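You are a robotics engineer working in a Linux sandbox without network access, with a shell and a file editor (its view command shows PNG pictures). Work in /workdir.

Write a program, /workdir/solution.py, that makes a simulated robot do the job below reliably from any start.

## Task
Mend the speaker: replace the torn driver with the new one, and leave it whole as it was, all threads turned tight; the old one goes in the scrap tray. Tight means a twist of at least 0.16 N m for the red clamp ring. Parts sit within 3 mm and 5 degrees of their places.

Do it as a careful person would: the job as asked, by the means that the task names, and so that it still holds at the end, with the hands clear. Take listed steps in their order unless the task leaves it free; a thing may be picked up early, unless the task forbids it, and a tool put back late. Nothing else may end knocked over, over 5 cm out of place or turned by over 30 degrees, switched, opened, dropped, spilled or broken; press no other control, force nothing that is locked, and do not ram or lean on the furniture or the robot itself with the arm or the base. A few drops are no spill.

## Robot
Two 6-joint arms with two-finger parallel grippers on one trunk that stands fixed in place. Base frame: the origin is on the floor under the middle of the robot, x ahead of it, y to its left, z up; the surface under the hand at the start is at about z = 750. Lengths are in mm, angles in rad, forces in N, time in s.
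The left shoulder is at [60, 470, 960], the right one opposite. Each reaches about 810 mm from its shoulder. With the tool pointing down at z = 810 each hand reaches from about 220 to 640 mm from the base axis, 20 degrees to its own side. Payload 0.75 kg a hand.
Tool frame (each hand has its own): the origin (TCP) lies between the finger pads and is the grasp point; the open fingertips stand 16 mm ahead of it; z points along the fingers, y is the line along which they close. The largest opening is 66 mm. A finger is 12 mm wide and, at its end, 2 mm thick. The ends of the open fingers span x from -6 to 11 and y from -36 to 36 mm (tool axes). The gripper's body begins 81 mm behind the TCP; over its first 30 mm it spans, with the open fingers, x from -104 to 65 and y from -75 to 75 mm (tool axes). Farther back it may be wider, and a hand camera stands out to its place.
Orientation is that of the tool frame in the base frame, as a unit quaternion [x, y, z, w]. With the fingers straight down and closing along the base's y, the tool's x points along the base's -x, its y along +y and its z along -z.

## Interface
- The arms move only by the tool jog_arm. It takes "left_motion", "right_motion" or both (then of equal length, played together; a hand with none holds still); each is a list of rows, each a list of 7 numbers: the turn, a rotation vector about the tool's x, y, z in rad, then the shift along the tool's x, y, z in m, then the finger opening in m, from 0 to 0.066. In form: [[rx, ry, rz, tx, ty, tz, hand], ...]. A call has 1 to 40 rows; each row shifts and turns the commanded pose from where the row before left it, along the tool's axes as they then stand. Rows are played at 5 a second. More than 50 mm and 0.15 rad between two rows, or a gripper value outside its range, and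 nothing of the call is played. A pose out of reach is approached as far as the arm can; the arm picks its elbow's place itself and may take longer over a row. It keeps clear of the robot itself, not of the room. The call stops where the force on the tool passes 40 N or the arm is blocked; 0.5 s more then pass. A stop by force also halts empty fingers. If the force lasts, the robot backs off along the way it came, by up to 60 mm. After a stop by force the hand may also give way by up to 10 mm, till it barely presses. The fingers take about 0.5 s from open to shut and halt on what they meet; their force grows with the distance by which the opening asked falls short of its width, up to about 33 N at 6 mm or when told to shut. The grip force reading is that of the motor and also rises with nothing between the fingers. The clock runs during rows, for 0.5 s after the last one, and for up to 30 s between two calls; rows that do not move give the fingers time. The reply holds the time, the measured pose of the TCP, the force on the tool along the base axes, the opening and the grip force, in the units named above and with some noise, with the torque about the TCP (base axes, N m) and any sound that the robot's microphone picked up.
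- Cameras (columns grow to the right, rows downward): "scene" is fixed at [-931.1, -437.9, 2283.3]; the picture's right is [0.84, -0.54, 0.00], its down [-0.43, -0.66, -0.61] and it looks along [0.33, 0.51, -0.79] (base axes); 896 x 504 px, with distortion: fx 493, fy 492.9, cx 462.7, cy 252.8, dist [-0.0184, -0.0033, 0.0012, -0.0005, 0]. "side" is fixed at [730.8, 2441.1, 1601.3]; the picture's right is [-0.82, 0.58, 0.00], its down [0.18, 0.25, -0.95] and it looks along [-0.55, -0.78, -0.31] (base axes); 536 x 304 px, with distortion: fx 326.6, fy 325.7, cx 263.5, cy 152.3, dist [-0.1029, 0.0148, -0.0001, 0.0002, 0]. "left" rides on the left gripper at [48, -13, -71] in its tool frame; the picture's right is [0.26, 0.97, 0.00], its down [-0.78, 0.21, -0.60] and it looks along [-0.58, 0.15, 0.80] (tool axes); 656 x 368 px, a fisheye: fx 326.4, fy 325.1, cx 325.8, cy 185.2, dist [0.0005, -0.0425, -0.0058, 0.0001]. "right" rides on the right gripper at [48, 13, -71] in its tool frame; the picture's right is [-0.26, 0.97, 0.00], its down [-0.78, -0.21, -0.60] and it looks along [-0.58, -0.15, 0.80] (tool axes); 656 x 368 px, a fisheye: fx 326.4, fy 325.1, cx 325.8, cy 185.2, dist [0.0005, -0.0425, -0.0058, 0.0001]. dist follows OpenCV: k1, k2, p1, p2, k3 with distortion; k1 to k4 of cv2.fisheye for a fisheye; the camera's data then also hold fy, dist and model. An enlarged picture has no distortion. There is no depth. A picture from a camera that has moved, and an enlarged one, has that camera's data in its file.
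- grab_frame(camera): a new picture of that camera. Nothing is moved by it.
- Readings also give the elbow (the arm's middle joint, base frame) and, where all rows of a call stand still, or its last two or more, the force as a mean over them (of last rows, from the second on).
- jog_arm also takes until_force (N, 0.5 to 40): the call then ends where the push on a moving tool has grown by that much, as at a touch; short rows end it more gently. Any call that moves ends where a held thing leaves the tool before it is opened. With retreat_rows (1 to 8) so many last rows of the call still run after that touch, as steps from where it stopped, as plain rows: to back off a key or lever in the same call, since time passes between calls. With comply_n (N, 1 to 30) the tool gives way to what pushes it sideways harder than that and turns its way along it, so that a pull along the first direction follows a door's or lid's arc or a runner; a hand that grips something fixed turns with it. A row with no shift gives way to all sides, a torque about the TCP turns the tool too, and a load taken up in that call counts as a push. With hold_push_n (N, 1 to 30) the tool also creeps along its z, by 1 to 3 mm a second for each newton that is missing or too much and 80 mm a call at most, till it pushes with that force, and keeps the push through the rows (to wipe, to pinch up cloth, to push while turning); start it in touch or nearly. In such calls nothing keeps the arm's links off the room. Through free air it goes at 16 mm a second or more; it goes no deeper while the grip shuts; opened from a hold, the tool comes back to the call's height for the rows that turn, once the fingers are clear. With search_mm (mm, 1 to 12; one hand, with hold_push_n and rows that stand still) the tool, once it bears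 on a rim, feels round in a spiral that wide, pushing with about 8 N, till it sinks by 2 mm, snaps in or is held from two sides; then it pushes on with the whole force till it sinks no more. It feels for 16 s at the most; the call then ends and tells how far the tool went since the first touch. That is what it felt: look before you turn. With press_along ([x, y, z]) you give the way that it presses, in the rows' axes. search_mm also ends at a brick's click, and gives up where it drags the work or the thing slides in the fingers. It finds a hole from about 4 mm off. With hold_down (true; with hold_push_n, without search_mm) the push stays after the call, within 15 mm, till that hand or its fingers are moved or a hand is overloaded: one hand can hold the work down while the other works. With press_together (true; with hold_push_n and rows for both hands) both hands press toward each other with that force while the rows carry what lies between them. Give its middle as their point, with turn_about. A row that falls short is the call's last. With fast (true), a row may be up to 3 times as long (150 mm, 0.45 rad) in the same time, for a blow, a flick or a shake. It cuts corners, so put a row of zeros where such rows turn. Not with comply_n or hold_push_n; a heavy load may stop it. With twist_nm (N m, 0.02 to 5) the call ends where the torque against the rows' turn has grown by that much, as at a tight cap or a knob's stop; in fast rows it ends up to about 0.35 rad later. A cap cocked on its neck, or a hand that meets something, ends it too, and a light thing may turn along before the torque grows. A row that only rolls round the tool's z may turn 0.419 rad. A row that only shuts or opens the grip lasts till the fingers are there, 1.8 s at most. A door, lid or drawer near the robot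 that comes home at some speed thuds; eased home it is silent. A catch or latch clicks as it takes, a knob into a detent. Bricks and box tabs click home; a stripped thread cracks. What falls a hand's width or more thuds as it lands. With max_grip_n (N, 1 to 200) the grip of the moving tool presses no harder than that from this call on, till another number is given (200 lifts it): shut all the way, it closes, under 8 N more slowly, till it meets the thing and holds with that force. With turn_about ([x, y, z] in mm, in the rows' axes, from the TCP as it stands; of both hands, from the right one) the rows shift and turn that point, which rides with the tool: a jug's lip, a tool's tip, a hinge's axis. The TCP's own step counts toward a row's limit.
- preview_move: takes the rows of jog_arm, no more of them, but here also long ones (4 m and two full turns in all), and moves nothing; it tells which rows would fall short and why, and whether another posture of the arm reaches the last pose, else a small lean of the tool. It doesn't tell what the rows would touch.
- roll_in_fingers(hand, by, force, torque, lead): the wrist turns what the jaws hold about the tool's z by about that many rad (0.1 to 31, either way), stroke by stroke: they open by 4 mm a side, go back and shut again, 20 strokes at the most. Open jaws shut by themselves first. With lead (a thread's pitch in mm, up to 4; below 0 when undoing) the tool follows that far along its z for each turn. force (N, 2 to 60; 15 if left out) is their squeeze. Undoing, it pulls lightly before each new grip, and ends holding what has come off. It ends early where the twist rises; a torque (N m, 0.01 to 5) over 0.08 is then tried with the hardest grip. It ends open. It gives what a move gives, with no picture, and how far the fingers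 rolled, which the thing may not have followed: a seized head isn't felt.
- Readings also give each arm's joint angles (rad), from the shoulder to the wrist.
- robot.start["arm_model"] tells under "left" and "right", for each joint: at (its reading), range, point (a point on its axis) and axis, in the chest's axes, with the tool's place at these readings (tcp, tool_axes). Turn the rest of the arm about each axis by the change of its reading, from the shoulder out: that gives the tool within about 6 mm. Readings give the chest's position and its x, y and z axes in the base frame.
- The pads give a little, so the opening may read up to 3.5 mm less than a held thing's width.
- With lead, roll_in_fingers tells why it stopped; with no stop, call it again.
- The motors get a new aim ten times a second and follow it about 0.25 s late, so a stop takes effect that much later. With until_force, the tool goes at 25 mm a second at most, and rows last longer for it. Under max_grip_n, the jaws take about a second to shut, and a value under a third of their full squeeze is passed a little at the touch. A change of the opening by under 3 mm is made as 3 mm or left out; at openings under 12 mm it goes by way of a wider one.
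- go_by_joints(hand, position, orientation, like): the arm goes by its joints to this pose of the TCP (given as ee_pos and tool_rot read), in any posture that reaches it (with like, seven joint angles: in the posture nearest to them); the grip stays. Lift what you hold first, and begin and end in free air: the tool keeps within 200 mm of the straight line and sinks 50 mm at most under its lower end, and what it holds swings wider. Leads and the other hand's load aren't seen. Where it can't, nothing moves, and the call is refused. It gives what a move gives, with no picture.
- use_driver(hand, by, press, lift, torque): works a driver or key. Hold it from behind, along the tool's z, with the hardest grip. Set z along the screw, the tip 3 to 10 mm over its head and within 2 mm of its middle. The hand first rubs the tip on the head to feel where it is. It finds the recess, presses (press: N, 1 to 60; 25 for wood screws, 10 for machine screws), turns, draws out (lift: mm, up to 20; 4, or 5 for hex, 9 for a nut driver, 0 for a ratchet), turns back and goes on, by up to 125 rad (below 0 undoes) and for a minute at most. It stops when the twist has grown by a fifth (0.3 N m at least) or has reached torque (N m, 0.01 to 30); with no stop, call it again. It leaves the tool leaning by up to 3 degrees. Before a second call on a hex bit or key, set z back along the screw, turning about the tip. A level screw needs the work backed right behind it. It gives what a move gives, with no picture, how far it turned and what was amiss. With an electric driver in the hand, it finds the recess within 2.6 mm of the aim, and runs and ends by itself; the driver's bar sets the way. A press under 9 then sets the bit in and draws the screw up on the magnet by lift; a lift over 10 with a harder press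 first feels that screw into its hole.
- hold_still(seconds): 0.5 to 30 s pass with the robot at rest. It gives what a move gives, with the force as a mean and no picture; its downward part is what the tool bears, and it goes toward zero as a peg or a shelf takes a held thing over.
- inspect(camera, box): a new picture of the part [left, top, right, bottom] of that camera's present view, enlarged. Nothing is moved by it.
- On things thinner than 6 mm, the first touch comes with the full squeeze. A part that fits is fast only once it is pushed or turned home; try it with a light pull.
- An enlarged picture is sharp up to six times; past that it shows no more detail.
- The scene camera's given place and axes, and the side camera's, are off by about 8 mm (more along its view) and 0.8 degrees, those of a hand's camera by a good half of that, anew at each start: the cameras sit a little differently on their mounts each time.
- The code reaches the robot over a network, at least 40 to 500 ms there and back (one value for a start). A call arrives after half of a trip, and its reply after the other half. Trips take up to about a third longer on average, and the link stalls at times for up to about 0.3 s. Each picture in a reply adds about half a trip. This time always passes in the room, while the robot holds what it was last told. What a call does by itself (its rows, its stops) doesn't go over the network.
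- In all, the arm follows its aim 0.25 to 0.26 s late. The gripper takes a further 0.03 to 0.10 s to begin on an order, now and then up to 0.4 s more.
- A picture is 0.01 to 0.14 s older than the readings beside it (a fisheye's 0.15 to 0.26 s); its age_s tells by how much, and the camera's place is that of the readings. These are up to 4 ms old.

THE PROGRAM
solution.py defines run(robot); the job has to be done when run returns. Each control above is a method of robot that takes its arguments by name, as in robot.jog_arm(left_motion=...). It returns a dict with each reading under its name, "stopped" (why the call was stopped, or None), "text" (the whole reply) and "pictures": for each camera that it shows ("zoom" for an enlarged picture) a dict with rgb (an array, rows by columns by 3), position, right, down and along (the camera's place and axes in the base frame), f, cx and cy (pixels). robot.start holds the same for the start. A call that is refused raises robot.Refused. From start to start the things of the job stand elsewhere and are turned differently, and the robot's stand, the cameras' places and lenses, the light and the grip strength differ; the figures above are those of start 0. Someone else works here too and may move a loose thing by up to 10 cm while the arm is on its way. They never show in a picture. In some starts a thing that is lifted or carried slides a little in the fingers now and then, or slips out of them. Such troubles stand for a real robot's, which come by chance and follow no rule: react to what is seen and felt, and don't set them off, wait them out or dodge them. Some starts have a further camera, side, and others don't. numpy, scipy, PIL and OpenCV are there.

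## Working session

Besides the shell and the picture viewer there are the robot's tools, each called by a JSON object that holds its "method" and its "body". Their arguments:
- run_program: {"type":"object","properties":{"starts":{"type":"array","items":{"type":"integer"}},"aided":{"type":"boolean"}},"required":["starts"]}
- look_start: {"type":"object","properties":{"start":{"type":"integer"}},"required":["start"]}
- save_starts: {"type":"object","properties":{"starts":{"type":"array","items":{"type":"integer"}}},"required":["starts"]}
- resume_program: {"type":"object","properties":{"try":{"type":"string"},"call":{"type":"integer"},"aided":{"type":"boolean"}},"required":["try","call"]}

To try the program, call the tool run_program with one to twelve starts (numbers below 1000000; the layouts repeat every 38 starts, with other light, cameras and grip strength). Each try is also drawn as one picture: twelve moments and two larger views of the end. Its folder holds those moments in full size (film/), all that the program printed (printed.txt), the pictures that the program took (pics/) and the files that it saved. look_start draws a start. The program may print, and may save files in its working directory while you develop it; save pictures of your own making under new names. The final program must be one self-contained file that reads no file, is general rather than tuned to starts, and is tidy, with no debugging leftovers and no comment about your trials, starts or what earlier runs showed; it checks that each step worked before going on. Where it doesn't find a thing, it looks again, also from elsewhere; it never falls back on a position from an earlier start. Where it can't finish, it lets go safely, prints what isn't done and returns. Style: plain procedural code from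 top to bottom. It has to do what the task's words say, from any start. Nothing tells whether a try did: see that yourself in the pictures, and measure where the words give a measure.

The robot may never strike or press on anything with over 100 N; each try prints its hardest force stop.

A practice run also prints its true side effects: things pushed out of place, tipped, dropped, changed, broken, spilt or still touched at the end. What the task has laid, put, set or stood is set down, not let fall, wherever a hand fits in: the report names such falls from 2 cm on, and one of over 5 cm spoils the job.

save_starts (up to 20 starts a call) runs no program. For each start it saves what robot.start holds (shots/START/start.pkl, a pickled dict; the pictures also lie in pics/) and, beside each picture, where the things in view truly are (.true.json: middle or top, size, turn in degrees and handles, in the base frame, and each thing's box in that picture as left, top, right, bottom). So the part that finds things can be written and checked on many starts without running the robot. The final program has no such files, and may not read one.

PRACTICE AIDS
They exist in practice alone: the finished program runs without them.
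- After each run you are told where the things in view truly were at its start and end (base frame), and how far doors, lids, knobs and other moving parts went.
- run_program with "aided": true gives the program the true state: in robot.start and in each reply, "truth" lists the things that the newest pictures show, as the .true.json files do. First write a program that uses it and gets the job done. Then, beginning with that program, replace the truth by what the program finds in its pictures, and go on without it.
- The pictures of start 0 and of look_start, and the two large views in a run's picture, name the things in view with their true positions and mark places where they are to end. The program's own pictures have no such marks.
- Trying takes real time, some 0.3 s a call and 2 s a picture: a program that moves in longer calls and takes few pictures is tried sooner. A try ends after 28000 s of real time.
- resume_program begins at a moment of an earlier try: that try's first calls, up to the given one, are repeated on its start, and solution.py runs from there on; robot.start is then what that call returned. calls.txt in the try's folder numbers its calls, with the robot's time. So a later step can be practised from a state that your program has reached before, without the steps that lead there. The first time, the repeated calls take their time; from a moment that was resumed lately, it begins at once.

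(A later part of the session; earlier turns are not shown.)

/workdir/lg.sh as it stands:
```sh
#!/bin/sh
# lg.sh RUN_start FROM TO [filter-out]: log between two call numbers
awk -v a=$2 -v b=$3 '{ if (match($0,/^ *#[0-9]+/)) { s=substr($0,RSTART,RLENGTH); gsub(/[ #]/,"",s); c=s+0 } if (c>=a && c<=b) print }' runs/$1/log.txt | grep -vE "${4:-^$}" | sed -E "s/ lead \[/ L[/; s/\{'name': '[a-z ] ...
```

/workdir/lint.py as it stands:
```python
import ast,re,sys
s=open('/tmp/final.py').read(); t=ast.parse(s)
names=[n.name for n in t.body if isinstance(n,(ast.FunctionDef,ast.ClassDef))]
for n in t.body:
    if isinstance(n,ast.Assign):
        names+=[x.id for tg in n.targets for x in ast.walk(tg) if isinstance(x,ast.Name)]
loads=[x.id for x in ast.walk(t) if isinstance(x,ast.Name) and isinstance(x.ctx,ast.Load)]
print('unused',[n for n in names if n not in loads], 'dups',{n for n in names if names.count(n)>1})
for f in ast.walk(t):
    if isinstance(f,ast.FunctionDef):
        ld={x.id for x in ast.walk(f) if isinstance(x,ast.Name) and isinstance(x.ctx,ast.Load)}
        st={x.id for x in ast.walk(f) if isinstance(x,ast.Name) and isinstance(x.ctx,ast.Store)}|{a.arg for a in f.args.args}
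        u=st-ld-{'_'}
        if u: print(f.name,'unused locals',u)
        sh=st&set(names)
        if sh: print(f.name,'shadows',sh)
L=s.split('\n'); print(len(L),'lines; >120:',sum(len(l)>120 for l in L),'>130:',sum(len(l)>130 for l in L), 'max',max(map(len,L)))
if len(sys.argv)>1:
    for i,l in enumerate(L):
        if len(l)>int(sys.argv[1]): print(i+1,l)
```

{"method": "run_program", "body": {"starts": [149,150,151,152,153,154,155,156,157,158,159,160], "aided": true}}

```text
start 149: the program ran to its end; ended at 1066 s after 455 calls; force stops 0; side effects: none; picture: runs/059_start149/film.png
truly, at the start (base frame, mm): black speaker housing middle [398.0, -58.0, 777.0], turned -52.0 degrees; new driver middle [335.0, 180.0, 769.0], turned 21.0 degrees; grey speaker grille middle [398.0, -58.0, 800.0], turned -52.0 degrees; scrap top [418.0, -215.0, 761.0], turned -90.0 degrees; teal kit board middle [448.0, -5.0, 758.0], turned -90.0 degrees; scrap tray middle [418.0, -215.0, 768.0], turned -90.0 degrees; leaflet middle [747.0, -12.0, 883.0], turned -90.0 degrees
truly, at the end (base frame, mm): black speaker housing middle [397.0, -56.0, 777.0], turned -51.0 degrees; grey speaker grille middle [397.0, -56.0, 800.0], turned -52.0 degrees; torn driver middle [420.0, -212.0, 773.0], turned -73.0 degrees; scrap top [418.0, -215.0, 761.0], turned -90.0 degrees; scrap tray middle [418.0, -215.0, 768.0], turned -90.0 degrees; teal kit board middle [448.0, -5.0, 758.0], turned -90.0 degrees; yellow cloth middle [704.0, 422.0, 772.0], its own corners [[594.0, 391.0, 751.0], [717.0, 386.0, 751.0], [748.0, 503.0, 751.0], [675.0, 368.0, 772.0]], 18% lying open
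truly, parts that move: spares box lid flap turns from 90 (shut) to 0 (open) degrees: 0 at the start, 0 to 0 on the way, 0 at the end; spares box right lid wing turns from 90 (shut) to 0 (open) degrees: 0 at the start, 0 to 0 on the way, 0 at the end
bore 0.26
#368 Once more: the grille is not where it was
#385 Once more: the grille has moved
#455 The speaker is mended.

start 150: the program ran to its end; ended at 787 s after 413 calls; force stops 0; side effects: none; picture: runs/059_start150/film.png
truly, at the start (base frame, mm): black speaker housing middle [515.0, 106.0, 777.0], turned -109.0 degrees; new driver middle [348.0, 209.0, 769.0], turned -157.0 degrees; grey speaker grille middle [515.0, 106.0, 800.0], turned -109.0 degrees; scrap top [418.0, -215.0, 761.0], turned -90.0 degrees; scrap tray middle [418.0, -215.0, 768.0], turned -90.0 degrees; teal kit board middle [448.0, -5.0, 758.0], turned -90.0 degrees
truly, at the end (base frame, mm): black speaker housing middle [517.0, 105.0, 777.0], turned -109.0 degrees; grey speaker grille middle [517.0, 105.0, 800.0], turned -109.0 degrees; scrap top [418.0, -215.0, 761.0], turned -90.0 degrees; scrap tray middle [418.0, -215.0, 768.0], turned -90.0 degrees; teal kit board middle [448.0, -5.0, 758.0], turned -90.0 degrees; yellow cloth middle [704.0, 422.0, 772.0], its own corners [[594.0, 391.0, 751.0], [718.0, 385.0, 751.0], [748.0, 502.0, 751.0], [675.0, 368.0, 772.0]], 18% lying open
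bore 0.23
#413 The speaker is mended.

start 151: the program ran to its end; ended at 949 s after 479 calls; force stops 0; side effects: none; picture: runs/059_start151/film.png
truly, at the start (base frame, mm): black speaker housing middle [449.0, 26.0, 777.0], turned -96.0 degrees; new driver middle [476.0, 163.0, 769.0], turned -149.0 degrees; grey speaker grille middle [449.0, 26.0, 800.0], turned -96.0 degrees; scrap top [404.0, -218.0, 761.0], turned -92.0 degrees; scrap tray middle [404.0, -218.0, 768.0], turned -92.0 degrees; teal kit board middle [440.0, -9.0, 758.0], turned -92.0 degrees; leaflet middle [733.0, -18.0, 883.0], turned -91.0 degrees
truly, at the end (base frame, mm): black speaker housing middle [447.0, 28.0, 777.0], turned -97.0 degrees; grey speaker grille middle [447.0, 28.0, 800.0], turned -97.0 degrees; torn driver middle [409.0, -217.0, 773.0], turned -60.0 degrees; scrap top [404.0, -218.0, 761.0], turned -92.0 degrees; scrap tray middle [404.0, -218.0, 768.0], turned -92.0 degrees; teal kit board middle [440.0, -9.0, 758.0], turned -92.0 degrees; yellow cloth middle [704.0, 422.0, 772.0], its own corners [[594.0, 391.0, 751.0], [717.0, 386.0, 751.0], [748.0, 503.0, 751.0], [675.0, 368.0, 772.0]], 18% lying open
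truly, parts that move: spares box lid flap turns from 90 (shut) to 0 (open) degrees: 0 at the start, 0 to 0 on the way, 0 at the end; spares box lid turns from 90 (shut) to 0 (open) degrees: -0 at the start, -0 to -0 on the way, -0 at the end
#108 Once more: the grille slipped out of the fingers
bore 0.30
#301 Once more: the new driver slipped out of the fingers
#479 The speaker is mended.

start 152: the program ran to its end; ended at 786 s after 379 calls; force stops 0; side effects: none; picture: runs/059_start152/film.png
truly, at the start (base frame, mm): black speaker housing middle [356.0, 71.0, 777.0], turned -88.0 degrees; new driver middle [371.0, -64.0, 769.0], turned -63.0 degrees; grey speaker grille middle [356.0, 71.0, 800.0], turned -88.0 degrees; scrap top [418.0, -215.0, 761.0], turned -90.0 degrees; scrap tray middle [418.0, -215.0, 768.0], turned -90.0 degrees; teal kit board middle [448.0, -5.0, 758.0], turned -90.0 degrees
truly, at the end (base frame, mm): black speaker housing middle [358.0, 71.0, 777.0], turned -94.0 degrees; grey speaker grille middle [358.0, 71.0, 800.0], turned -94.0 degrees; torn driver middle [422.0, -213.0, 773.0], turned -78.0 degrees; scrap top [418.0, -215.0, 761.0], turned -90.0 degrees; scrap tray middle [418.0, -215.0, 768.0], turned -90.0 degrees; teal kit board middle [448.0, -5.0, 758.0], turned -90.0 degrees; yellow cloth middle [704.0, 422.0, 772.0], its own corners [[594.0, 391.0, 751.0], [717.0, 386.0, 751.0], [748.0, 503.0, 751.0], [675.0, 368.0, 772.0]], 18% lying open
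truly, parts that move: spares box lid flap turns from 90 (shut) to 0 (open) degrees: 0 at the start, 0 to 0 on the way, 0 at the end; spares box lid turns from 90 (shut) to 0 (open) degrees: -0 at the start, -0 to -0 on the way, -0 at the end
bore 0.28
#379 The speaker is mended.

start 153: the program ran to its end; ended at 1060 s after 541 calls; force stops 0; side effects: none; picture: runs/059_start153/film.png
truly, at the start (base frame, mm): black speaker housing middle [426.0, -55.0, 777.0], turned -96.0 degrees; new driver middle [351.0, 126.0, 769.0], turned -129.0 degrees; grey speaker grille middle [426.0, -55.0, 800.0], turned -96.0 degrees; scrap top [406.0, -209.0, 761.0], turned -91.0 degrees; teal kit board middle [441.0, 0.0, 758.0], turned -91.0 degrees; scrap tray middle [406.0, -209.0, 768.0], turned -91.0 degrees; leaflet middle [729.0, -23.0, 883.0], turned -92.0 degrees
truly, at the end (base frame, mm): black speaker housing middle [429.0, -53.0, 777.0], turned -96.0 degrees; grey speaker grille middle [429.0, -53.0, 800.0], turned -96.0 degrees; torn driver middle [409.0, -208.0, 773.0], turned -89.0 degrees; scrap top [407.0, -210.0, 761.0], turned -92.0 degrees; scrap tray middle [407.0, -210.0, 768.0], turned -92.0 degrees; teal kit board middle [441.0, 0.0, 758.0], turned -91.0 degrees; yellow cloth middle [704.0, 422.0, 772.0], its own corners [[594.0, 391.0, 751.0], [718.0, 385.0, 751.0], [748.0, 502.0, 751.0], [675.0, 368.0, 772.0]], 18% lying open
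bore 0.45
#204 Once more: the old driver slipped out of the fingers
#541 The speaker is mended.

start 154: the program ran to its end; ended at 1043 s after 486 calls; force stops 0; side effects: none; picture: runs/059_start154/film.png
truly, at the start (base frame, mm): black speaker housing middle [510.0, 167.0, 777.0], turned -112.0 degrees; new driver middle [377.0, 69.0, 769.0], turned -83.0 degrees; grey speaker grille middle [510.0, 167.0, 800.0], turned -112.0 degrees; scrap top [419.0, -207.0, 761.0], turned -88.0 degrees; teal kit board middle [443.0, 4.0, 758.0], turned -88.0 degrees; scrap tray middle [419.0, -207.0, 768.0], turned -88.0 degrees; leaflet middle [727.0, -7.0, 883.0], turned -89.0 degrees
truly, at the end (base frame, mm): black speaker housing middle [511.0, 164.0, 777.0], turned -113.0 degrees; grey speaker grille middle [511.0, 164.0, 800.0], turned -112.0 degrees; torn driver middle [421.0, -205.0, 773.0], turned -105.0 degrees; scrap top [419.0, -206.0, 761.0], turned -88.0 degrees; scrap tray middle [419.0, -206.0, 768.0], turned -88.0 degrees; teal kit board middle [443.0, 4.0, 758.0], turned -88.0 degrees; yellow cloth middle [704.0, 422.0, 772.0], its own corners [[594.0, 391.0, 751.0], [718.0, 385.0, 751.0], [748.0, 502.0, 751.0], [675.0, 368.0, 772.0]], 18% lying open
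bore 0.41
#241 Once more: the new driver is not where it was
#248 Once more: the new driver has moved
#271 Once more: the housing is not where it was
#486 The speaker is mended.

start 155: the program ran to its end; ended at 914 s after 444 calls; force stops 0; side effects: none; picture: runs/059_start155/film.png
truly, at the start (base frame, mm): black speaker housing middle [444.0, 24.0, 777.0], turned -120.0 degrees; new driver middle [394.0, 208.0, 769.0], turned -117.0 degrees; grey speaker grille middle [444.0, 24.0, 800.0], turned -120.0 degrees; scrap top [402.0, -221.0, 761.0], turned -90.0 degrees; teal kit board middle [433.0, -11.0, 758.0], turned -90.0 degrees; scrap tray middle [402.0, -221.0, 768.0], turned -90.0 degrees
truly, at the end (base frame, mm): black speaker housing middle [443.0, 25.0, 777.0], turned -120.0 degrees; grey speaker grille middle [443.0, 25.0, 800.0], turned -120.0 degrees; torn driver middle [405.0, -218.0, 773.0], turned -106.0 degrees; scrap top [403.0, -221.0, 761.0], turned -90.0 degrees; scrap tray middle [403.0, -221.0, 768.0], turned -90.0 degrees; teal kit board middle [433.0, -11.0, 758.0], turned -90.0 degrees; yellow cloth middle [704.0, 422.0, 772.0], its own corners [[594.0, 391.0, 751.0], [717.0, 386.0, 751.0], [748.0, 503.0, 751.0], [675.0, 368.0, 772.0]], 18% lying open
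bore 0.30
#267 Once more: the ring is not where it was
#276 Once more: the ring has moved
#444 The speaker is mended.

start 156: the program ran to its end; ended at 946 s after 474 calls; force stops 0; side effects: none; picture: runs/059_start156/film.png
truly, at the start (base frame, mm): black speaker housing middle [360.0, -32.0, 777.0], turned -134.0 degrees; new driver middle [318.0, 93.0, 769.0], turned -72.0 degrees; grey speaker grille middle [360.0, -32.0, 800.0], turned -134.0 degrees; scrap top [408.0, -219.0, 761.0], turned -90.0 degrees; scrap tray middle [408.0, -219.0, 768.0], turned -90.0 degrees; teal kit board middle [438.0, -9.0, 758.0], turned -90.0 degrees; leaflet middle [742.0, -4.0, 883.0], turned -89.0 degrees
truly, at the end (base frame, mm): black speaker housing middle [359.0, -33.0, 777.0], turned -134.0 degrees; grey speaker grille middle [359.0, -33.0, 800.0], turned -134.0 degrees; torn driver middle [410.0, -217.0, 773.0], turned -110.0 degrees; scrap top [408.0, -219.0, 761.0], turned -90.0 degrees; scrap tray middle [408.0, -219.0, 768.0], turned -90.0 degrees; teal kit board middle [438.0, -9.0, 758.0], turned -90.0 degrees; yellow cloth middle [704.0, 422.0, 772.0], its own corners [[594.0, 391.0, 751.0], [718.0, 385.0, 751.0], [748.0, 502.0, 751.0], [675.0, 368.0, 772.0]], 18% lying open
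bore 0.42
#249 Once more: the new driver slipped out of the fingers
#300 Once more: the housing is not where it was
#315 Once more: the housing has moved
#474 The speaker is mended.

start 157: the program ran to its end; ended at 875 s after 461 calls; force stops 0; side effects: none; picture: runs/059_start157/film.png
truly, at the start (base frame, mm): black speaker housing middle [437.0, -46.0, 777.0], turned -64.0 degrees; new driver middle [472.0, 161.0, 769.0], turned 66.0 degrees; grey speaker grille middle [437.0, -46.0, 800.0], turned -64.0 degrees; scrap top [468.0, -265.0, 761.0], turned -90.0 degrees; scrap tray middle [468.0, -265.0, 768.0], turned -90.0 degrees; teal kit board middle [498.0, -55.0, 758.0], turned -90.0 degrees
truly, at the end (base frame, mm): black speaker housing middle [440.0, -41.0, 777.0], turned -64.0 degrees; new driver middle [431.0, -21.0, 794.0], turned 47.0 degrees; red clamp ring middle [430.0, -21.0, 800.0], turned -47.0 degrees; grey speaker grille middle [440.0, -41.0, 800.0], turned -64.0 degrees; torn driver middle [474.0, -262.0, 773.0], turned -91.0 degrees; scrap top [468.0, -265.0, 761.0], turned -90.0 degrees; scrap tray middle [468.0, -265.0, 768.0], turned -90.0 degrees; teal kit board middle [498.0, -55.0, 758.0], turned -90.0 degrees
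truly, parts that move: spares box lid flap turns from 90 (shut) to 0 (open) degrees: 0 at the start, 0 to 0 on the way, 0 at the end; spares box lid turns from 90 (shut) to 0 (open) degrees: -0 at the start, -0 to -0 on the way, -0 at the end
bore 0.36
#229 Once more: the new driver slipped out of the fingers
#461 The speaker is mended.

start 158: the program ran to its end; ended at 860 s after 463 calls; force stops 0; side effects: none; picture: runs/059_start158/film.png
truly, at the start (base frame, mm): black speaker housing middle [407.0, -76.0, 777.0], turned -43.0 degrees; new driver middle [361.0, 41.0, 769.0], turned 99.0 degrees; grey speaker grille middle [407.0, -76.0, 800.0], turned -43.0 degrees; scrap top [418.0, -315.0, 761.0], turned -90.0 degrees; teal kit board middle [448.0, -105.0, 758.0], turned -90.0 degrees; scrap tray middle [418.0, -315.0, 768.0], turned -90.0 degrees; leaflet middle [730.0, -97.0, 883.0], turned -87.0 degrees
truly, at the end (base frame, mm): black speaker housing middle [405.0, -77.0, 777.0], turned -43.0 degrees; red clamp ring middle [389.0, -62.0, 800.0], turned -34.0 degrees; grey speaker grille middle [405.0, -77.0, 800.0], turned -43.0 degrees; torn driver middle [421.0, -312.0, 773.0], turned -68.0 degrees; scrap top [419.0, -315.0, 761.0], turned -90.0 degrees; scrap tray middle [419.0, -315.0, 768.0], turned -90.0 degrees; teal kit board middle [448.0, -105.0, 758.0], turned -90.0 degrees; yellow cloth middle [704.0, 322.0, 772.0], its own corners [[594.0, 291.0, 751.0], [718.0, 286.0, 751.0], [748.0, 403.0, 751.0], [675.0, 268.0, 772.0]], 18% lying open
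bore 0.48
#463 The speaker is mended.

start 159: the program ran to its end; ended at 789 s after 427 calls; force stops 0; side effects: none; picture: runs/059_start159/film.png
truly, at the start (base frame, mm): black speaker housing middle [403.0, -94.0, 777.0], turned -144.0 degrees; new driver middle [320.0, 116.0, 769.0], turned -33.0 degrees; grey speaker grille middle [403.0, -94.0, 800.0], turned -144.0 degrees; scrap top [412.0, -223.0, 761.0], turned -89.0 degrees; teal kit board middle [440.0, -13.0, 758.0], turned -89.0 degrees; scrap tray middle [412.0, -223.0, 768.0], turned -89.0 degrees; leaflet middle [726.0, -6.0, 883.0], turned -90.0 degrees
truly, at the end (base frame, mm): black speaker housing middle [402.0, -95.0, 777.0], turned -144.0 degrees; new driver middle [420.0, -82.0, 794.0], turned -96.0 degrees; red clamp ring middle [419.0, -82.0, 800.0], turned -131.0 degrees; grey speaker grille middle [402.0, -95.0, 800.0], turned -144.0 degrees; torn driver middle [413.0, -221.0, 773.0], turned -99.0 degrees; scrap top [412.0, -223.0, 761.0], turned -89.0 degrees; scrap tray middle [412.0, -223.0, 768.0], turned -89.0 degrees; teal kit board middle [440.0, -13.0, 758.0], turned -89.0 degrees; yellow cloth middle [704.0, 422.0, 772.0], its own corners [[594.0, 391.0, 751.0], [718.0, 385.0, 751.0], [748.0, 502.0, 751.0], [675.0, 368.0, 772.0]], 18% lying open
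bore 0.50
#222 Once more: the new driver is not where it was
#229 Once more: the new driver has moved
#427 The speaker is mended.

start 160: the program ran to its end; ended at 827 s after 403 calls; force stops 0; side effects: none; picture: runs/059_start160/film.png
truly, at the start (base frame, mm): black speaker housing middle [450.0, -74.0, 777.0], turned -118.0 degrees; new driver middle [352.0, 62.0, 769.0], turned 94.0 degrees; grey speaker grille middle [450.0, -74.0, 800.0], turned -118.0 degrees; scrap top [418.0, -215.0, 761.0], turned -90.0 degrees; teal kit board middle [448.0, -5.0, 758.0], turned -90.0 degrees; scrap tray middle [418.0, -215.0, 768.0], turned -90.0 degrees; leaflet middle [738.0, -5.0, 883.0], turned -90.0 degrees
truly, at the end (base frame, mm): black speaker housing middle [452.0, -74.0, 777.0], turned -118.0 degrees; new driver middle [463.0, -54.0, 794.0], turned 55.0 degrees; red clamp ring middle [462.0, -54.0, 800.0], turned -114.0 degrees; grey speaker grille middle [452.0, -74.0, 800.0], turned -118.0 degrees; torn driver middle [419.0, -212.0, 773.0], turned -108.0 degrees; scrap top [418.0, -215.0, 761.0], turned -90.0 degrees; scrap tray middle [418.0, -215.0, 768.0], turned -90.0 degrees; teal kit board middle [448.0, -5.0, 758.0], turned -90.0 degrees; yellow cloth middle [704.0, 422.0, 772.0], its own corners [[594.0, 391.0, 751.0], [717.0, 386.0, 751.0], [748.0, 503.0, 751.0], [675.0, 368.0, 772.0]], 18% lying open
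bore 0.42
#403 The speaker is mended.
```

```bash
cd /workdir; cp -r src old/src_ctx12; grep -n "old driver" runs/059_start150/log.txt | tail -4 | cut -c1-220; echo; W=190 ./lg.sh 059_start154 262 280 'moved [lr]|settled'; echo; W=190 ./lg.sh 059_start156 290 318 'moved [lr]|settled'
```

```text
271:      see old driver 1.0 true [452.0, 59.0, 769.0] top [757.0, 781.0] yaw -85.0 tilt 0 | err [ 3.25 -5.09] -0.3
294:#238 t473 >> looks_seated right old driver (36,26,12)
298:      detect old driver pic 60 0.99 1.00 [423.0 -217.3 785.6 y-81] moved [ 1.11 -1.07 -0.37]
299:      see old driver 0.9916666666666667 true [423.0, -212.0, 773.0] top [761.0, 785.0] yaw -81.0 tilt 0 | err [-0.05 -5.27] 0.1

#267 grip 0 r [404.9 -17.2 792.1] L[ -2 -24 -3 0 -2 -1] F [-7.9, -10.4, 0.2] T [0.27, -0.11, 0.01] w 34.5 32.7
 see_held True [2.31 0.47 8.49] tilt 0.3 [402.5 -17.1 783.6 y0] 'centre': [398.0, -19.0, 770.0], 'yaw': -80.0, 'tilt': 1, 'foot_top_z': [758.0, 782.0]}
#268 t593 >> fit_in right 15 0
#268 t593 >>> carry right [341.1 -39.8 808.0 y4]
 see_held True [2.26 0.46 8.59] tilt 0.9 [339.5 -42.1 825.3 y4] 'centre': [335.0, -45.0, 812.0], 'yaw': -76.0, 'tilt': 1, 'foot_top_z': [800.0, 825.0]}
 detect housing pic 66 None 
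 see housing 0.0 true [339.0, -63.0, 777.0] top [757.0, 797.0] yaw -83.0 tilt 0 | err [4.41 1.31] -1.0
PRINT Once more: the housing is not where it was
#271 t599 > clear_hands
 see_held True [2.26 0.46 8.58] tilt 1.0 [339.5 -42.1 825.3 y4] 'centre': [335.0, -45.0, 813.0], 'yaw': -76.0, 'tilt': 1, 'foot_top_z': [800.0, 825.0]}
#272 t599 >> spot_aside right
#272 t599 >>> next_leg old driver [424.9 -203.8 787.2 y-89] (0.00,0.30,0.45,0.60)
#272 <<< next_leg = ((right,(2.52,0.00,0),[424.9 -203.8 787.2 y-108]),True)
#272 << spot_aside = [442.0 -52.0 781.0 y4]
#272 t599 >> set_down right [442.0 -52.0 781.0 y4] 12
#272 t599 >>> carry right [442.0 -52.0 781.0 y4] 12
 see_held True [2.26 0.45 8.6 ] tilt 0.1 [441.6 -52.9 818.4 y4] 'centre': [437.0, -55.0, 804.0], 'yaw': -76.0, 'tilt': 0, 'foot_top_z': [792.0, 816.0]}
#279 t615 >>> let_go right

 detect ring pic 75 0.89 1.00 [456.0 -121.5 776.9 y115] moved [ 0.24 0.06 -0.21]
 see ring 0.89 true [456.0, -121.0, 766.0] top [757.0, 776.0] yaw -92.0 tilt 0 | err [-0.02 -0.52] 27.2
#296 grip 0 r [ 456. -122.2 781.3] L[-3 -9 1 3 -3 0] F [-7.5, -6.6, 3.1] T [0.26, -0.18, -0.04] w 44.1 32.4
 see_held True [-0.74 -0.01 4.73] tilt 0.7 [456.8 -122.0 776.6 y115] 'centre': [457.0, -122.0, 766.0], 'yaw': -91.0, 'tilt': 0, 'foot_top_z': [757.0, 776.0]}
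#297 t597 >> fit_in right 15.50 4.80
#297 t597 >>> carry right [344.7 -41.6 810.3 y130]
 see_held True [-0.08 0.13 12.19] tilt 0.5 [347.4 -43.5 828.8 y130] 'centre': [348.0, -43.0, 819.0], 'yaw': -74.0, 'tilt': 0, 'foot_top_z': [809.0, 828.0]}
 detect housing pic 77 None 
 see housing 0.0 true [320.0, -46.0, 777.0] top [757.0, 797.0] yaw -74.0 tilt 0 | err [ 24.89 -17.57] -15.5
PRINT Once more: the housing is not where it was
#300 t603 > clear_hands
 see_held True [-0.17 0.11 12.35] tilt 0.7 [347.5 -43.5 828.6 y130] 'centre': [347.0, -43.0, 819.0], 'yaw': -74.0, 'tilt': 0, 'foot_top_z': [809.0, 828.0]}
#301 t603 >> spot_aside right
#301 t603 >>> next_leg old driver [408.5 -219.3 786.9 y-90] (0.00,0.30,0.45,0.60)
#301 <<< next_leg = ((right,(2.58,0.00,0),[408.5 -219.3 786.9 y-112]),True)
#301 t603 >>> next_leg new driver [344.7 -41.6 807.8 y-89] (0.00)
#301 <<< next_leg = ((right,(1.12,0.00,0),[344.7 -41.6 807.8 y-8]),True)
#301 << spot_aside = [442.0 -52.0 775.5 y130]
#301 t603 >> set_down right [442.0 -52.0 775.5 y130] 12
#301 t603 >>> carry right [442.0 -52.0 775.5 y130] 12
 see_held True [-0.1 0.13 12.34] tilt 0.3 [444.6 -52.0 820.7 y130] 'centre': [445.0, -52.0, 811.0], 'yaw': -75.0, 'tilt': 1, 'foot_top_z': [801.0, 821.0]}
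#308 t619 >>> let_go right
#310 grip 60 r [442.4 -51.1 784.6] L[ 1 -30 -7 2 2 -1] F [9.5, 10.6, -1.3] T [-0.12, 0.21, 0.0] w 59.8 0.0
#313 t632 > refit_ring
#313 t632 >> next_leg ring [344.7 -41.6 810.3 y-89] (0.00)
#313 << next_leg = ((right,(-1.43,0.00,0),[344.7 -41.6 810.3 y138]),True)
#313 t632 >> find right housing 0.98
 detect housing pic 80 0.97 0.78 [320.3 -46.5 788.4 y-74] moved [-17.32 -24.4 -0.41]
 see housing 0.97 true [320.0, -46.0, 777.0] top [757.0, 797.0] yaw -74.0 tilt 0 | err [ 0.33 -0.47] -0.4
PRINT Once more: the housing has moved
#315 t637 > clear_hands
#317 grip 66 r [312.7 -90.9 898.6] L[ 0 -28 -2 1 3 2] F [4.6, 7.6, 0.7] T [-0.29, 0.07, 0.0] w 65.7 0.0
#318 t642 >> anchor right
```

View /workdir/runs/059_start150/film.png

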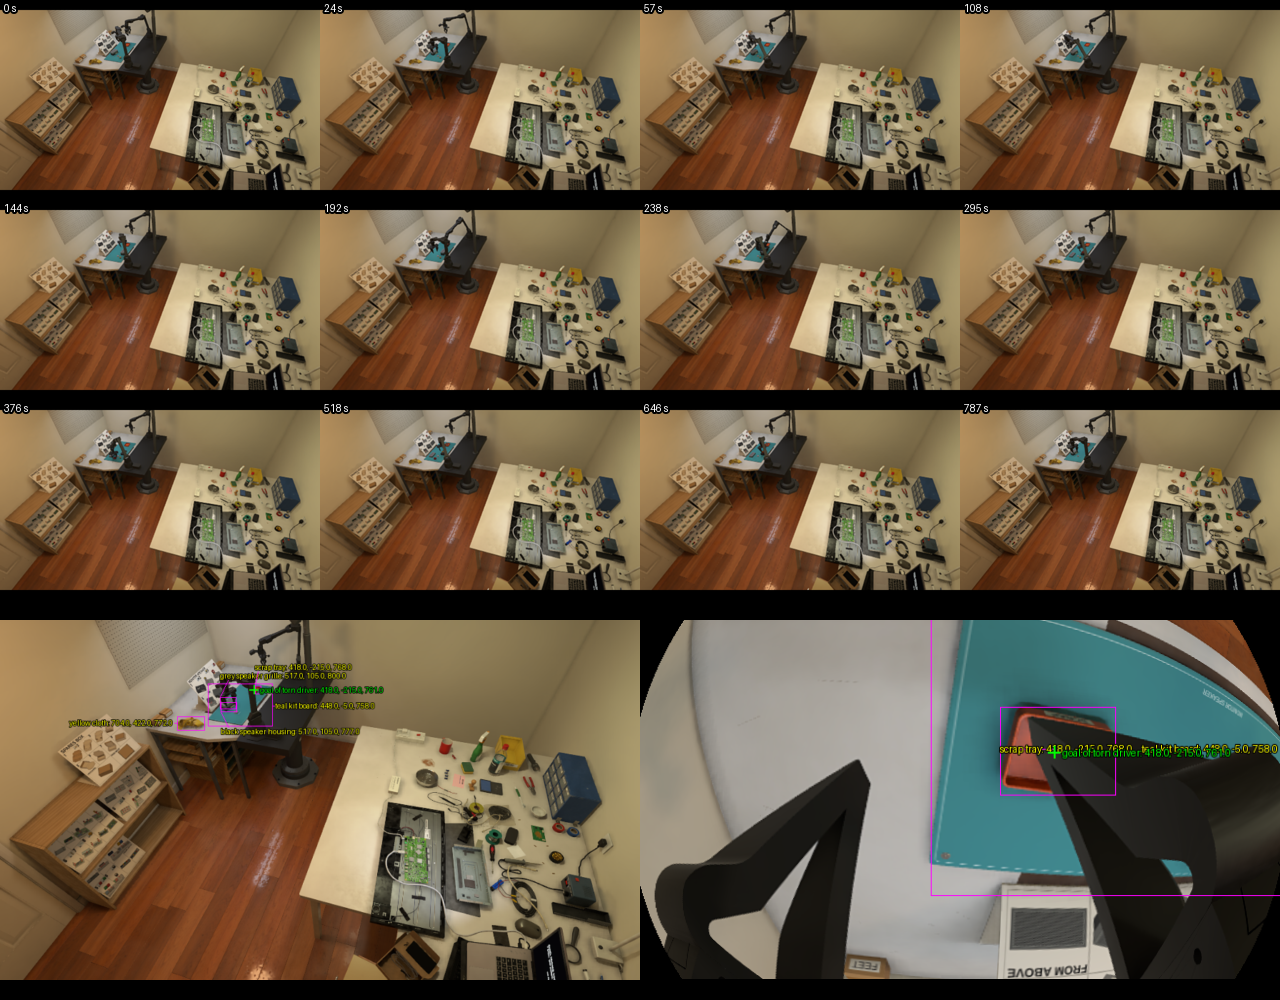

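```bash
cd /workdir; cat src/[a-f]_*.py > solution.py; cp solution.py /tmp/final.py; python lint.py 120; md5sum solution.py
```

```text
unused ['run'] dups set()
2242 lines; >120: 0 >130: 0 max 120
f871a3e9782a7ec5e65799877a554408  solution.py
```

{"method": "run_program", "body": {"starts": [161,162,163,164,165,166,167,168,169,170,171,172]}}

```text
start 161: the program ran to its end; ended at 809 s after 409 calls; force stops 0; side effects: none; picture: runs/060_start161/film.png
truly, at the start (base frame, mm): black speaker housing middle [512.0, 148.0, 777.0], turned -114.0 degrees; new driver middle [337.0, 94.0, 769.0], turned -32.0 degrees; grey speaker grille middle [512.0, 148.0, 800.0], turned -114.0 degrees; scrap top [418.0, -215.0, 761.0], turned -90.0 degrees; teal kit board middle [448.0, -5.0, 758.0], turned -90.0 degrees; scrap tray middle [418.0, -215.0, 768.0], turned -90.0 degrees; leaflet middle [737.0, -18.0, 883.0], turned -93.0 degrees; yellow cloth middle [704.0, 422.0, 772.0], its own corners [[594.0, 391.0, 751.0], [718.0, 385.0, 751.0], [748.0, 502.0, 751.0], [675.0, 368.0, 772.0]], 18% lying open
truly, at the end (base frame, mm): black speaker housing middle [512.0, 146.0, 777.0], turned -114.0 degrees; grey speaker grille middle [512.0, 146.0, 800.0], turned -114.0 degrees; torn driver middle [421.0, -212.0, 773.0], turned -99.0 degrees; scrap top [418.0, -215.0, 761.0], turned -90.0 degrees; scrap tray middle [418.0, -215.0, 768.0], turned -90.0 degrees; teal kit board middle [448.0, -5.0, 758.0], turned -90.0 degrees; yellow cloth middle [704.0, 422.0, 772.0], its own corners [[594.0, 391.0, 751.0], [718.0, 385.0, 751.0], [748.0, 502.0, 751.0], [675.0, 368.0, 772.0]], 18% lying open
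The speaker is mended.

start 162: the program ran to its end; ended at 1019 s after 485 calls; force stops 0; side effects: none; picture: runs/060_start162/film.png
truly, at the start (base frame, mm): black speaker housing middle [458.0, -80.0, 777.0], turned -83.0 degrees; new driver middle [358.0, 187.0, 769.0], turned -90.0 degrees; grey speaker grille middle [458.0, -80.0, 800.0], turned -83.0 degrees; scrap top [408.0, -217.0, 761.0], turned -91.0 degrees; teal kit board middle [440.0, -8.0, 758.0], turned -91.0 degrees; scrap tray middle [408.0, -217.0, 768.0], turned -91.0 degrees; leaflet middle [729.0, -10.0, 883.0], turned -87.0 degrees
truly, at the end (base frame, mm): black speaker housing middle [458.0, -80.0, 777.0], turned -83.0 degrees; new driver middle [455.0, -59.0, 794.0], turned -116.0 degrees; red clamp ring middle [455.0, -58.0, 800.0], turned -80.0 degrees; grey speaker grille middle [458.0, -80.0, 801.0], turned -83.0 degrees; torn driver middle [411.0, -215.0, 773.0], turned -100.0 degrees; scrap top [408.0, -217.0, 761.0], turned -91.0 degrees; scrap tray middle [408.0, -217.0, 768.0], turned -91.0 degrees; teal kit board middle [440.0, -8.0, 758.0], turned -91.0 degrees; yellow cloth middle [704.0, 422.0, 772.0], its own corners [[594.0, 391.0, 751.0], [717.0, 386.0, 751.0], [748.0, 503.0, 751.0], [675.0, 368.0, 772.0]], 18% lying open
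Once more: the grip has loosened the grille
Once more: the new driver slipped out of the fingers
Once more: the ring slipped out of the fingers
Once more: the grip has loosened the grille
The speaker is mended.

start 163: the program ran to its end; ended at 794 s after 417 calls; force stops 0; side effects: none; picture: runs/060_start163/film.png
truly, at the start (base frame, mm): black speaker housing middle [449.0, 76.0, 777.0], turned -142.0 degrees; new driver middle [344.0, 227.0, 769.0], turned 70.0 degrees; grey speaker grille middle [449.0, 76.0, 800.0], turned -142.0 degrees; scrap top [417.0, -208.0, 761.0], turned -89.0 degrees; scrap tray middle [417.0, -208.0, 768.0], turned -89.0 degrees; teal kit board middle [443.0, 2.0, 758.0], turned -89.0 degrees; leaflet middle [739.0, -15.0, 883.0], turned -90.0 degrees
truly, at the end (base frame, mm): black speaker housing middle [450.0, 73.0, 777.0], turned -142.0 degrees; grey speaker grille middle [450.0, 73.0, 800.0], turned -142.0 degrees; torn driver middle [421.0, -208.0, 773.0], turned -62.0 degrees; scrap top [417.0, -208.0, 761.0], turned -89.0 degrees; scrap tray middle [417.0, -208.0, 768.0], turned -89.0 degrees; teal kit board middle [443.0, 2.0, 758.0], turned -89.0 degrees; yellow cloth middle [704.0, 422.0, 772.0], its own corners [[594.0, 391.0, 751.0], [718.0, 385.0, 751.0], [748.0, 502.0, 751.0], [675.0, 368.0, 772.0]], 18% lying open
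truly, parts that move: spares box lid flap turns from 90 (shut) to 0 (open) degrees: 0 at the start, 0 to 0 on the way, 0 at the end; spares box lid turns from 90 (shut) to 0 (open) degrees: -0 at the start, -0 to -0 on the way, -0 at the end
The speaker is mended.

start 164: the program ran to its end; ended at 838 s after 448 calls; force stops 0; side effects: none; picture: runs/060_start164/film.png
truly, at the start (base frame, mm): black speaker housing middle [493.0, 68.0, 777.0], turned -147.0 degrees; new driver middle [327.0, 108.0, 769.0], turned 83.0 degrees; grey speaker grille middle [493.0, 68.0, 800.0], turned -147.0 degrees; scrap top [417.0, -212.0, 761.0], turned -89.0 degrees; scrap tray middle [417.0, -212.0, 768.0], turned -89.0 degrees; teal kit board middle [445.0, -2.0, 758.0], turned -89.0 degrees; leaflet middle [720.0, -11.0, 883.0], turned -90.0 degrees
truly, at the end (base frame, mm): black speaker housing middle [496.0, 71.0, 777.0], turned -146.0 degrees; new driver middle [514.0, 83.0, 794.0], turned 12.0 degrees; red clamp ring middle [514.0, 83.0, 800.0], turned -142.0 degrees; grey speaker grille middle [496.0, 71.0, 800.0], turned -146.0 degrees; torn driver middle [418.0, -212.0, 773.0], turned -103.0 degrees; scrap top [417.0, -212.0, 761.0], turned -89.0 degrees; scrap tray middle [417.0, -212.0, 768.0], turned -89.0 degrees; teal kit board middle [444.0, -2.0, 758.0], turned -89.0 degrees; yellow cloth middle [704.0, 422.0, 772.0], its own corners [[594.0, 391.0, 751.0], [718.0, 385.0, 751.0], [748.0, 502.0, 751.0], [675.0, 368.0, 772.0]], 18% lying open
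The speaker is mended.

start 165: the program ran to its end; ended at 882 s after 436 calls; force stops 0; side effects: none; picture: runs/060_start165/film.png
truly, at the start (base frame, mm): black speaker housing middle [494.0, 101.0, 777.0], turned -125.0 degrees; new driver middle [396.0, 193.0, 769.0], turned -168.0 degrees; grey speaker grille middle [494.0, 101.0, 800.0], turned -125.0 degrees; scrap top [413.0, -225.0, 761.0], turned -88.0 degrees; teal kit board middle [437.0, -14.0, 758.0], turned -88.0 degrees; scrap tray middle [413.0, -225.0, 768.0], turned -88.0 degrees; leaflet middle [726.0, -3.0, 883.0], turned -90.0 degrees
truly, at the end (base frame, mm): black speaker housing middle [496.0, 101.0, 777.0], turned -125.0 degrees; grey speaker grille middle [496.0, 101.0, 800.0], turned -125.0 degrees; torn driver middle [415.0, -222.0, 773.0], turned -99.0 degrees; scrap top [413.0, -225.0, 761.0], turned -88.0 degrees; scrap tray middle [413.0, -225.0, 768.0], turned -88.0 degrees; teal kit board middle [437.0, -14.0, 758.0], turned -88.0 degrees; yellow cloth middle [704.0, 422.0, 772.0], its own corners [[594.0, 391.0, 751.0], [718.0, 385.0, 751.0], [748.0, 502.0, 751.0], [675.0, 368.0, 772.0]], 18% lying open
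Once more: the housing has moved
The speaker is mended.

start 166: the program ran to its end; ended at 981 s after 484 calls; force stops 0; side effects: none; picture: runs/060_start166/film.png
truly, at the start (base frame, mm): black speaker housing middle [454.0, 36.0, 777.0], turned -124.0 degrees; new driver middle [501.0, 167.0, 769.0], turned 164.0 degrees; grey speaker grille middle [454.0, 36.0, 800.0], turned -124.0 degrees; scrap top [403.0, -215.0, 761.0], turned -92.0 degrees; scrap tray middle [403.0, -215.0, 768.0], turned -92.0 degrees; teal kit board middle [439.0, -6.0, 758.0], turned -92.0 degrees; leaflet middle [737.0, -1.0, 883.0], turned -89.0 degrees
truly, at the end (base frame, mm): black speaker housing middle [455.0, 35.0, 777.0], turned -125.0 degrees; grey speaker grille middle [455.0, 35.0, 800.0], turned -125.0 degrees; torn driver middle [407.0, -214.0, 773.0], turned -47.0 degrees; scrap top [404.0, -215.0, 761.0], turned -92.0 degrees; scrap tray middle [404.0, -215.0, 768.0], turned -92.0 degrees; teal kit board middle [439.0, -6.0, 758.0], turned -92.0 degrees; yellow cloth middle [704.0, 422.0, 772.0], its own corners [[594.0, 391.0, 751.0], [717.0, 386.0, 751.0], [748.0, 503.0, 751.0], [675.0, 368.0, 772.0]], 18% lying open
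Once more: the new driver slipped out of the fingers
Once more: the ring slipped out of the fingers
The speaker is mended.

start 167: the program ran to its end; ended at 915 s after 429 calls; force stops 0; side effects: none; picture: runs/060_start167/film.png
truly, at the start (base frame, mm): black speaker housing middle [388.0, -17.0, 777.0], turned -113.0 degrees; new driver middle [346.0, 179.0, 769.0], turned 126.0 degrees; grey speaker grille middle [388.0, -17.0, 800.0], turned -113.0 degrees; scrap top [396.0, -214.0, 761.0], turned -91.0 degrees; scrap tray middle [396.0, -214.0, 768.0], turned -91.0 degrees; teal kit board middle [430.0, -5.0, 758.0], turned -91.0 degrees
truly, at the end (base frame, mm): black speaker housing middle [389.0, -17.0, 777.0], turned -112.0 degrees; new driver middle [397.0, 2.0, 794.0], turned 99.0 degrees; grey speaker grille middle [389.0, -17.0, 800.0], turned -113.0 degrees; torn driver middle [398.0, -213.0, 773.0], turned -80.0 degrees; scrap top [396.0, -214.0, 761.0], turned -91.0 degrees; scrap tray middle [396.0, -214.0, 768.0], turned -91.0 degrees; teal kit board middle [430.0, -5.0, 758.0], turned -91.0 degrees; yellow cloth middle [704.0, 422.0, 772.0], its own corners [[594.0, 391.0, 751.0], [717.0, 386.0, 751.0], [748.0, 503.0, 751.0], [675.0, 368.0, 772.0]], 18% lying open
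The speaker is mended.

start 168: the program ran to its end; ended at 845 s after 427 calls; force stops 0; side effects: none; picture: runs/060_start168/film.png
truly, at the start (base frame, mm): black speaker housing middle [355.0, -15.0, 777.0], turned -121.0 degrees; new driver middle [358.0, 199.0, 769.0], turned 62.0 degrees; grey speaker grille middle [355.0, -15.0, 800.0], turned -121.0 degrees; scrap top [408.0, -222.0, 761.0], turned -89.0 degrees; scrap tray middle [408.0, -222.0, 768.0], turned -89.0 degrees; teal kit board middle [433.0, -11.0, 758.0], turned -89.0 degrees; leaflet middle [725.0, -7.0, 883.0], turned -88.0 degrees
truly, at the end (base frame, mm): black speaker housing middle [356.0, -14.0, 777.0], turned -120.0 degrees; new driver middle [367.0, 5.0, 794.0], turned 2.0 degrees; red clamp ring middle [367.0, 5.0, 800.0], turned -88.0 degrees; grey speaker grille middle [356.0, -14.0, 800.0], turned -120.0 degrees; torn driver middle [409.0, -221.0, 773.0], turned -106.0 degrees; scrap top [408.0, -222.0, 761.0], turned -89.0 degrees; scrap tray middle [408.0, -222.0, 768.0], turned -89.0 degrees; teal kit board middle [433.0, -11.0, 758.0], turned -89.0 degrees; yellow cloth middle [704.0, 422.0, 772.0], its own corners [[594.0, 391.0, 751.0], [718.0, 385.0, 751.0], [748.0, 502.0, 751.0], [675.0, 368.0, 772.0]], 18% lying open
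Once more: the grip has loosened the grille
The speaker is mended.

start 169: the program ran to its end; ended at 956 s after 500 calls; force stops 0; side effects: none; picture: runs/060_start169/film.png
truly, at the start (base frame, mm): black speaker housing middle [360.0, -41.0, 777.0], turned -117.0 degrees; new driver middle [344.0, 197.0, 769.0], turned 104.0 degrees; grey speaker grille middle [360.0, -41.0, 800.0], turned -117.0 degrees; scrap top [414.0, -212.0, 761.0], turned -89.0 degrees; teal kit board middle [442.0, -2.0, 758.0], turned -89.0 degrees; scrap tray middle [414.0, -212.0, 768.0], turned -89.0 degrees; leaflet middle [726.0, -23.0, 883.0], turned -90.0 degrees
truly, at the end (base frame, mm): black speaker housing middle [360.0, -44.0, 777.0], turned -117.0 degrees; new driver middle [370.0, -25.0, 794.0], turned 32.0 degrees; red clamp ring middle [370.0, -24.0, 800.0], turned -107.0 degrees; grey speaker grille middle [360.0, -44.0, 800.0], turned -117.0 degrees; torn driver middle [417.0, -210.0, 773.0], turned 171.0 degrees; scrap top [415.0, -212.0, 761.0], turned -89.0 degrees; scrap tray middle [415.0, -212.0, 768.0], turned -89.0 degrees; teal kit board middle [442.0, -2.0, 758.0], turned -89.0 degrees; yellow cloth middle [704.0, 422.0, 772.0], its own corners [[594.0, 391.0, 751.0], [717.0, 386.0, 751.0], [748.0, 503.0, 751.0], [675.0, 368.0, 772.0]], 18% lying open
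Once more: the old driver slipped out of the fingers
The speaker is mended.

start 170: the program ran to its end; ended at 793 s after 437 calls; force stops 0; side effects: none; picture: runs/060_start170/film.png
truly, at the start (base frame, mm): black speaker housing middle [388.0, 45.0, 777.0], turned -71.0 degrees; new driver middle [455.0, 211.0, 769.0], turned 51.0 degrees; grey speaker grille middle [388.0, 45.0, 800.0], turned -71.0 degrees; scrap top [418.0, -215.0, 761.0], turned -90.0 degrees; teal kit board middle [448.0, -5.0, 758.0], turned -90.0 degrees; scrap tray middle [418.0, -215.0, 768.0], turned -90.0 degrees
truly, at the end (base frame, mm): black speaker housing middle [390.0, 45.0, 777.0], turned -71.0 degrees; grey speaker grille middle [390.0, 45.0, 800.0], turned -72.0 degrees; torn driver middle [423.0, -214.0, 773.0], turned -68.0 degrees; scrap top [418.0, -215.0, 761.0], turned -90.0 degrees; scrap tray middle [418.0, -215.0, 768.0], turned -90.0 degrees; teal kit board middle [448.0, -5.0, 758.0], turned -90.0 degrees; yellow cloth middle [704.0, 422.0, 772.0], its own corners [[594.0, 391.0, 751.0], [718.0, 385.0, 751.0], [748.0, 502.0, 751.0], [675.0, 368.0, 772.0]], 18% lying open
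Once more: the housing has moved
The speaker is mended.

start 171: the program ran to its end; ended at 1019 s after 442 calls; force stops 0; side effects: none; picture: runs/060_start171/film.png
truly, at the start (base frame, mm): black speaker housing middle [393.0, 69.0, 777.0], turned -125.0 degrees; new driver middle [375.0, -40.0, 769.0], turned 24.0 degrees; grey speaker grille middle [393.0, 69.0, 800.0], turned -125.0 degrees; scrap top [410.0, -211.0, 761.0], turned -90.0 degrees; scrap tray middle [410.0, -211.0, 768.0], turned -90.0 degrees; teal kit board middle [440.0, -1.0, 758.0], turned -90.0 degrees
truly, at the end (base frame, mm): black speaker housing middle [394.0, 70.0, 777.0], turned -124.0 degrees; grey speaker grille middle [394.0, 70.0, 800.0], turned -124.0 degrees; torn driver middle [411.0, -209.0, 773.0], turned -179.0 degrees; scrap top [410.0, -210.0, 761.0], turned -90.0 degrees; scrap tray middle [410.0, -210.0, 768.0], turned -90.0 degrees; teal kit board middle [440.0, -1.0, 758.0], turned -90.0 degrees; yellow cloth middle [704.0, 422.0, 772.0], its own corners [[594.0, 391.0, 751.0], [718.0, 385.0, 751.0], [748.0, 502.0, 751.0], [675.0, 368.0, 772.0]], 18% lying open
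The speaker is mended.

start 172: the program ran to its end; ended at 1096 s after 478 calls; force stops 0; side effects: none; picture: runs/060_start172/film.png
truly, at the start (base frame, mm): black speaker housing middle [469.0, -47.0, 777.0], turned -126.0 degrees; new driver middle [375.0, 197.0, 769.0], turned 90.0 degrees; grey speaker grille middle [469.0, -47.0, 800.0], turned -126.0 degrees; scrap top [408.0, -207.0, 761.0], turned -89.0 degrees; teal kit board middle [435.0, 4.0, 758.0], turned -89.0 degrees; scrap tray middle [408.0, -207.0, 768.0], turned -89.0 degrees; leaflet middle [715.0, -9.0, 883.0], turned -91.0 degrees
truly, at the end (base frame, mm): black speaker housing middle [470.0, -49.0, 777.0], turned -126.0 degrees; new driver middle [483.0, -30.0, 794.0], turned 20.0 degrees; red clamp ring middle [483.0, -31.0, 800.0], turned -138.0 degrees; grey speaker grille middle [470.0, -49.0, 800.0], turned -126.0 degrees; torn driver middle [410.0, -205.0, 773.0], turned -105.0 degrees; scrap top [408.0, -206.0, 761.0], turned -89.0 degrees; scrap tray middle [408.0, -206.0, 768.0], turned -89.0 degrees; teal kit board middle [435.0, 4.0, 758.0], turned -89.0 degrees; yellow cloth middle [704.0, 422.0, 772.0], its own corners [[594.0, 391.0, 751.0], [718.0, 385.0, 751.0], [748.0, 502.0, 751.0], [675.0, 368.0, 772.0]], 18% lying open
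Once more: the new driver is not where it was
Once more: the new driver has moved
The speaker is mended.
```

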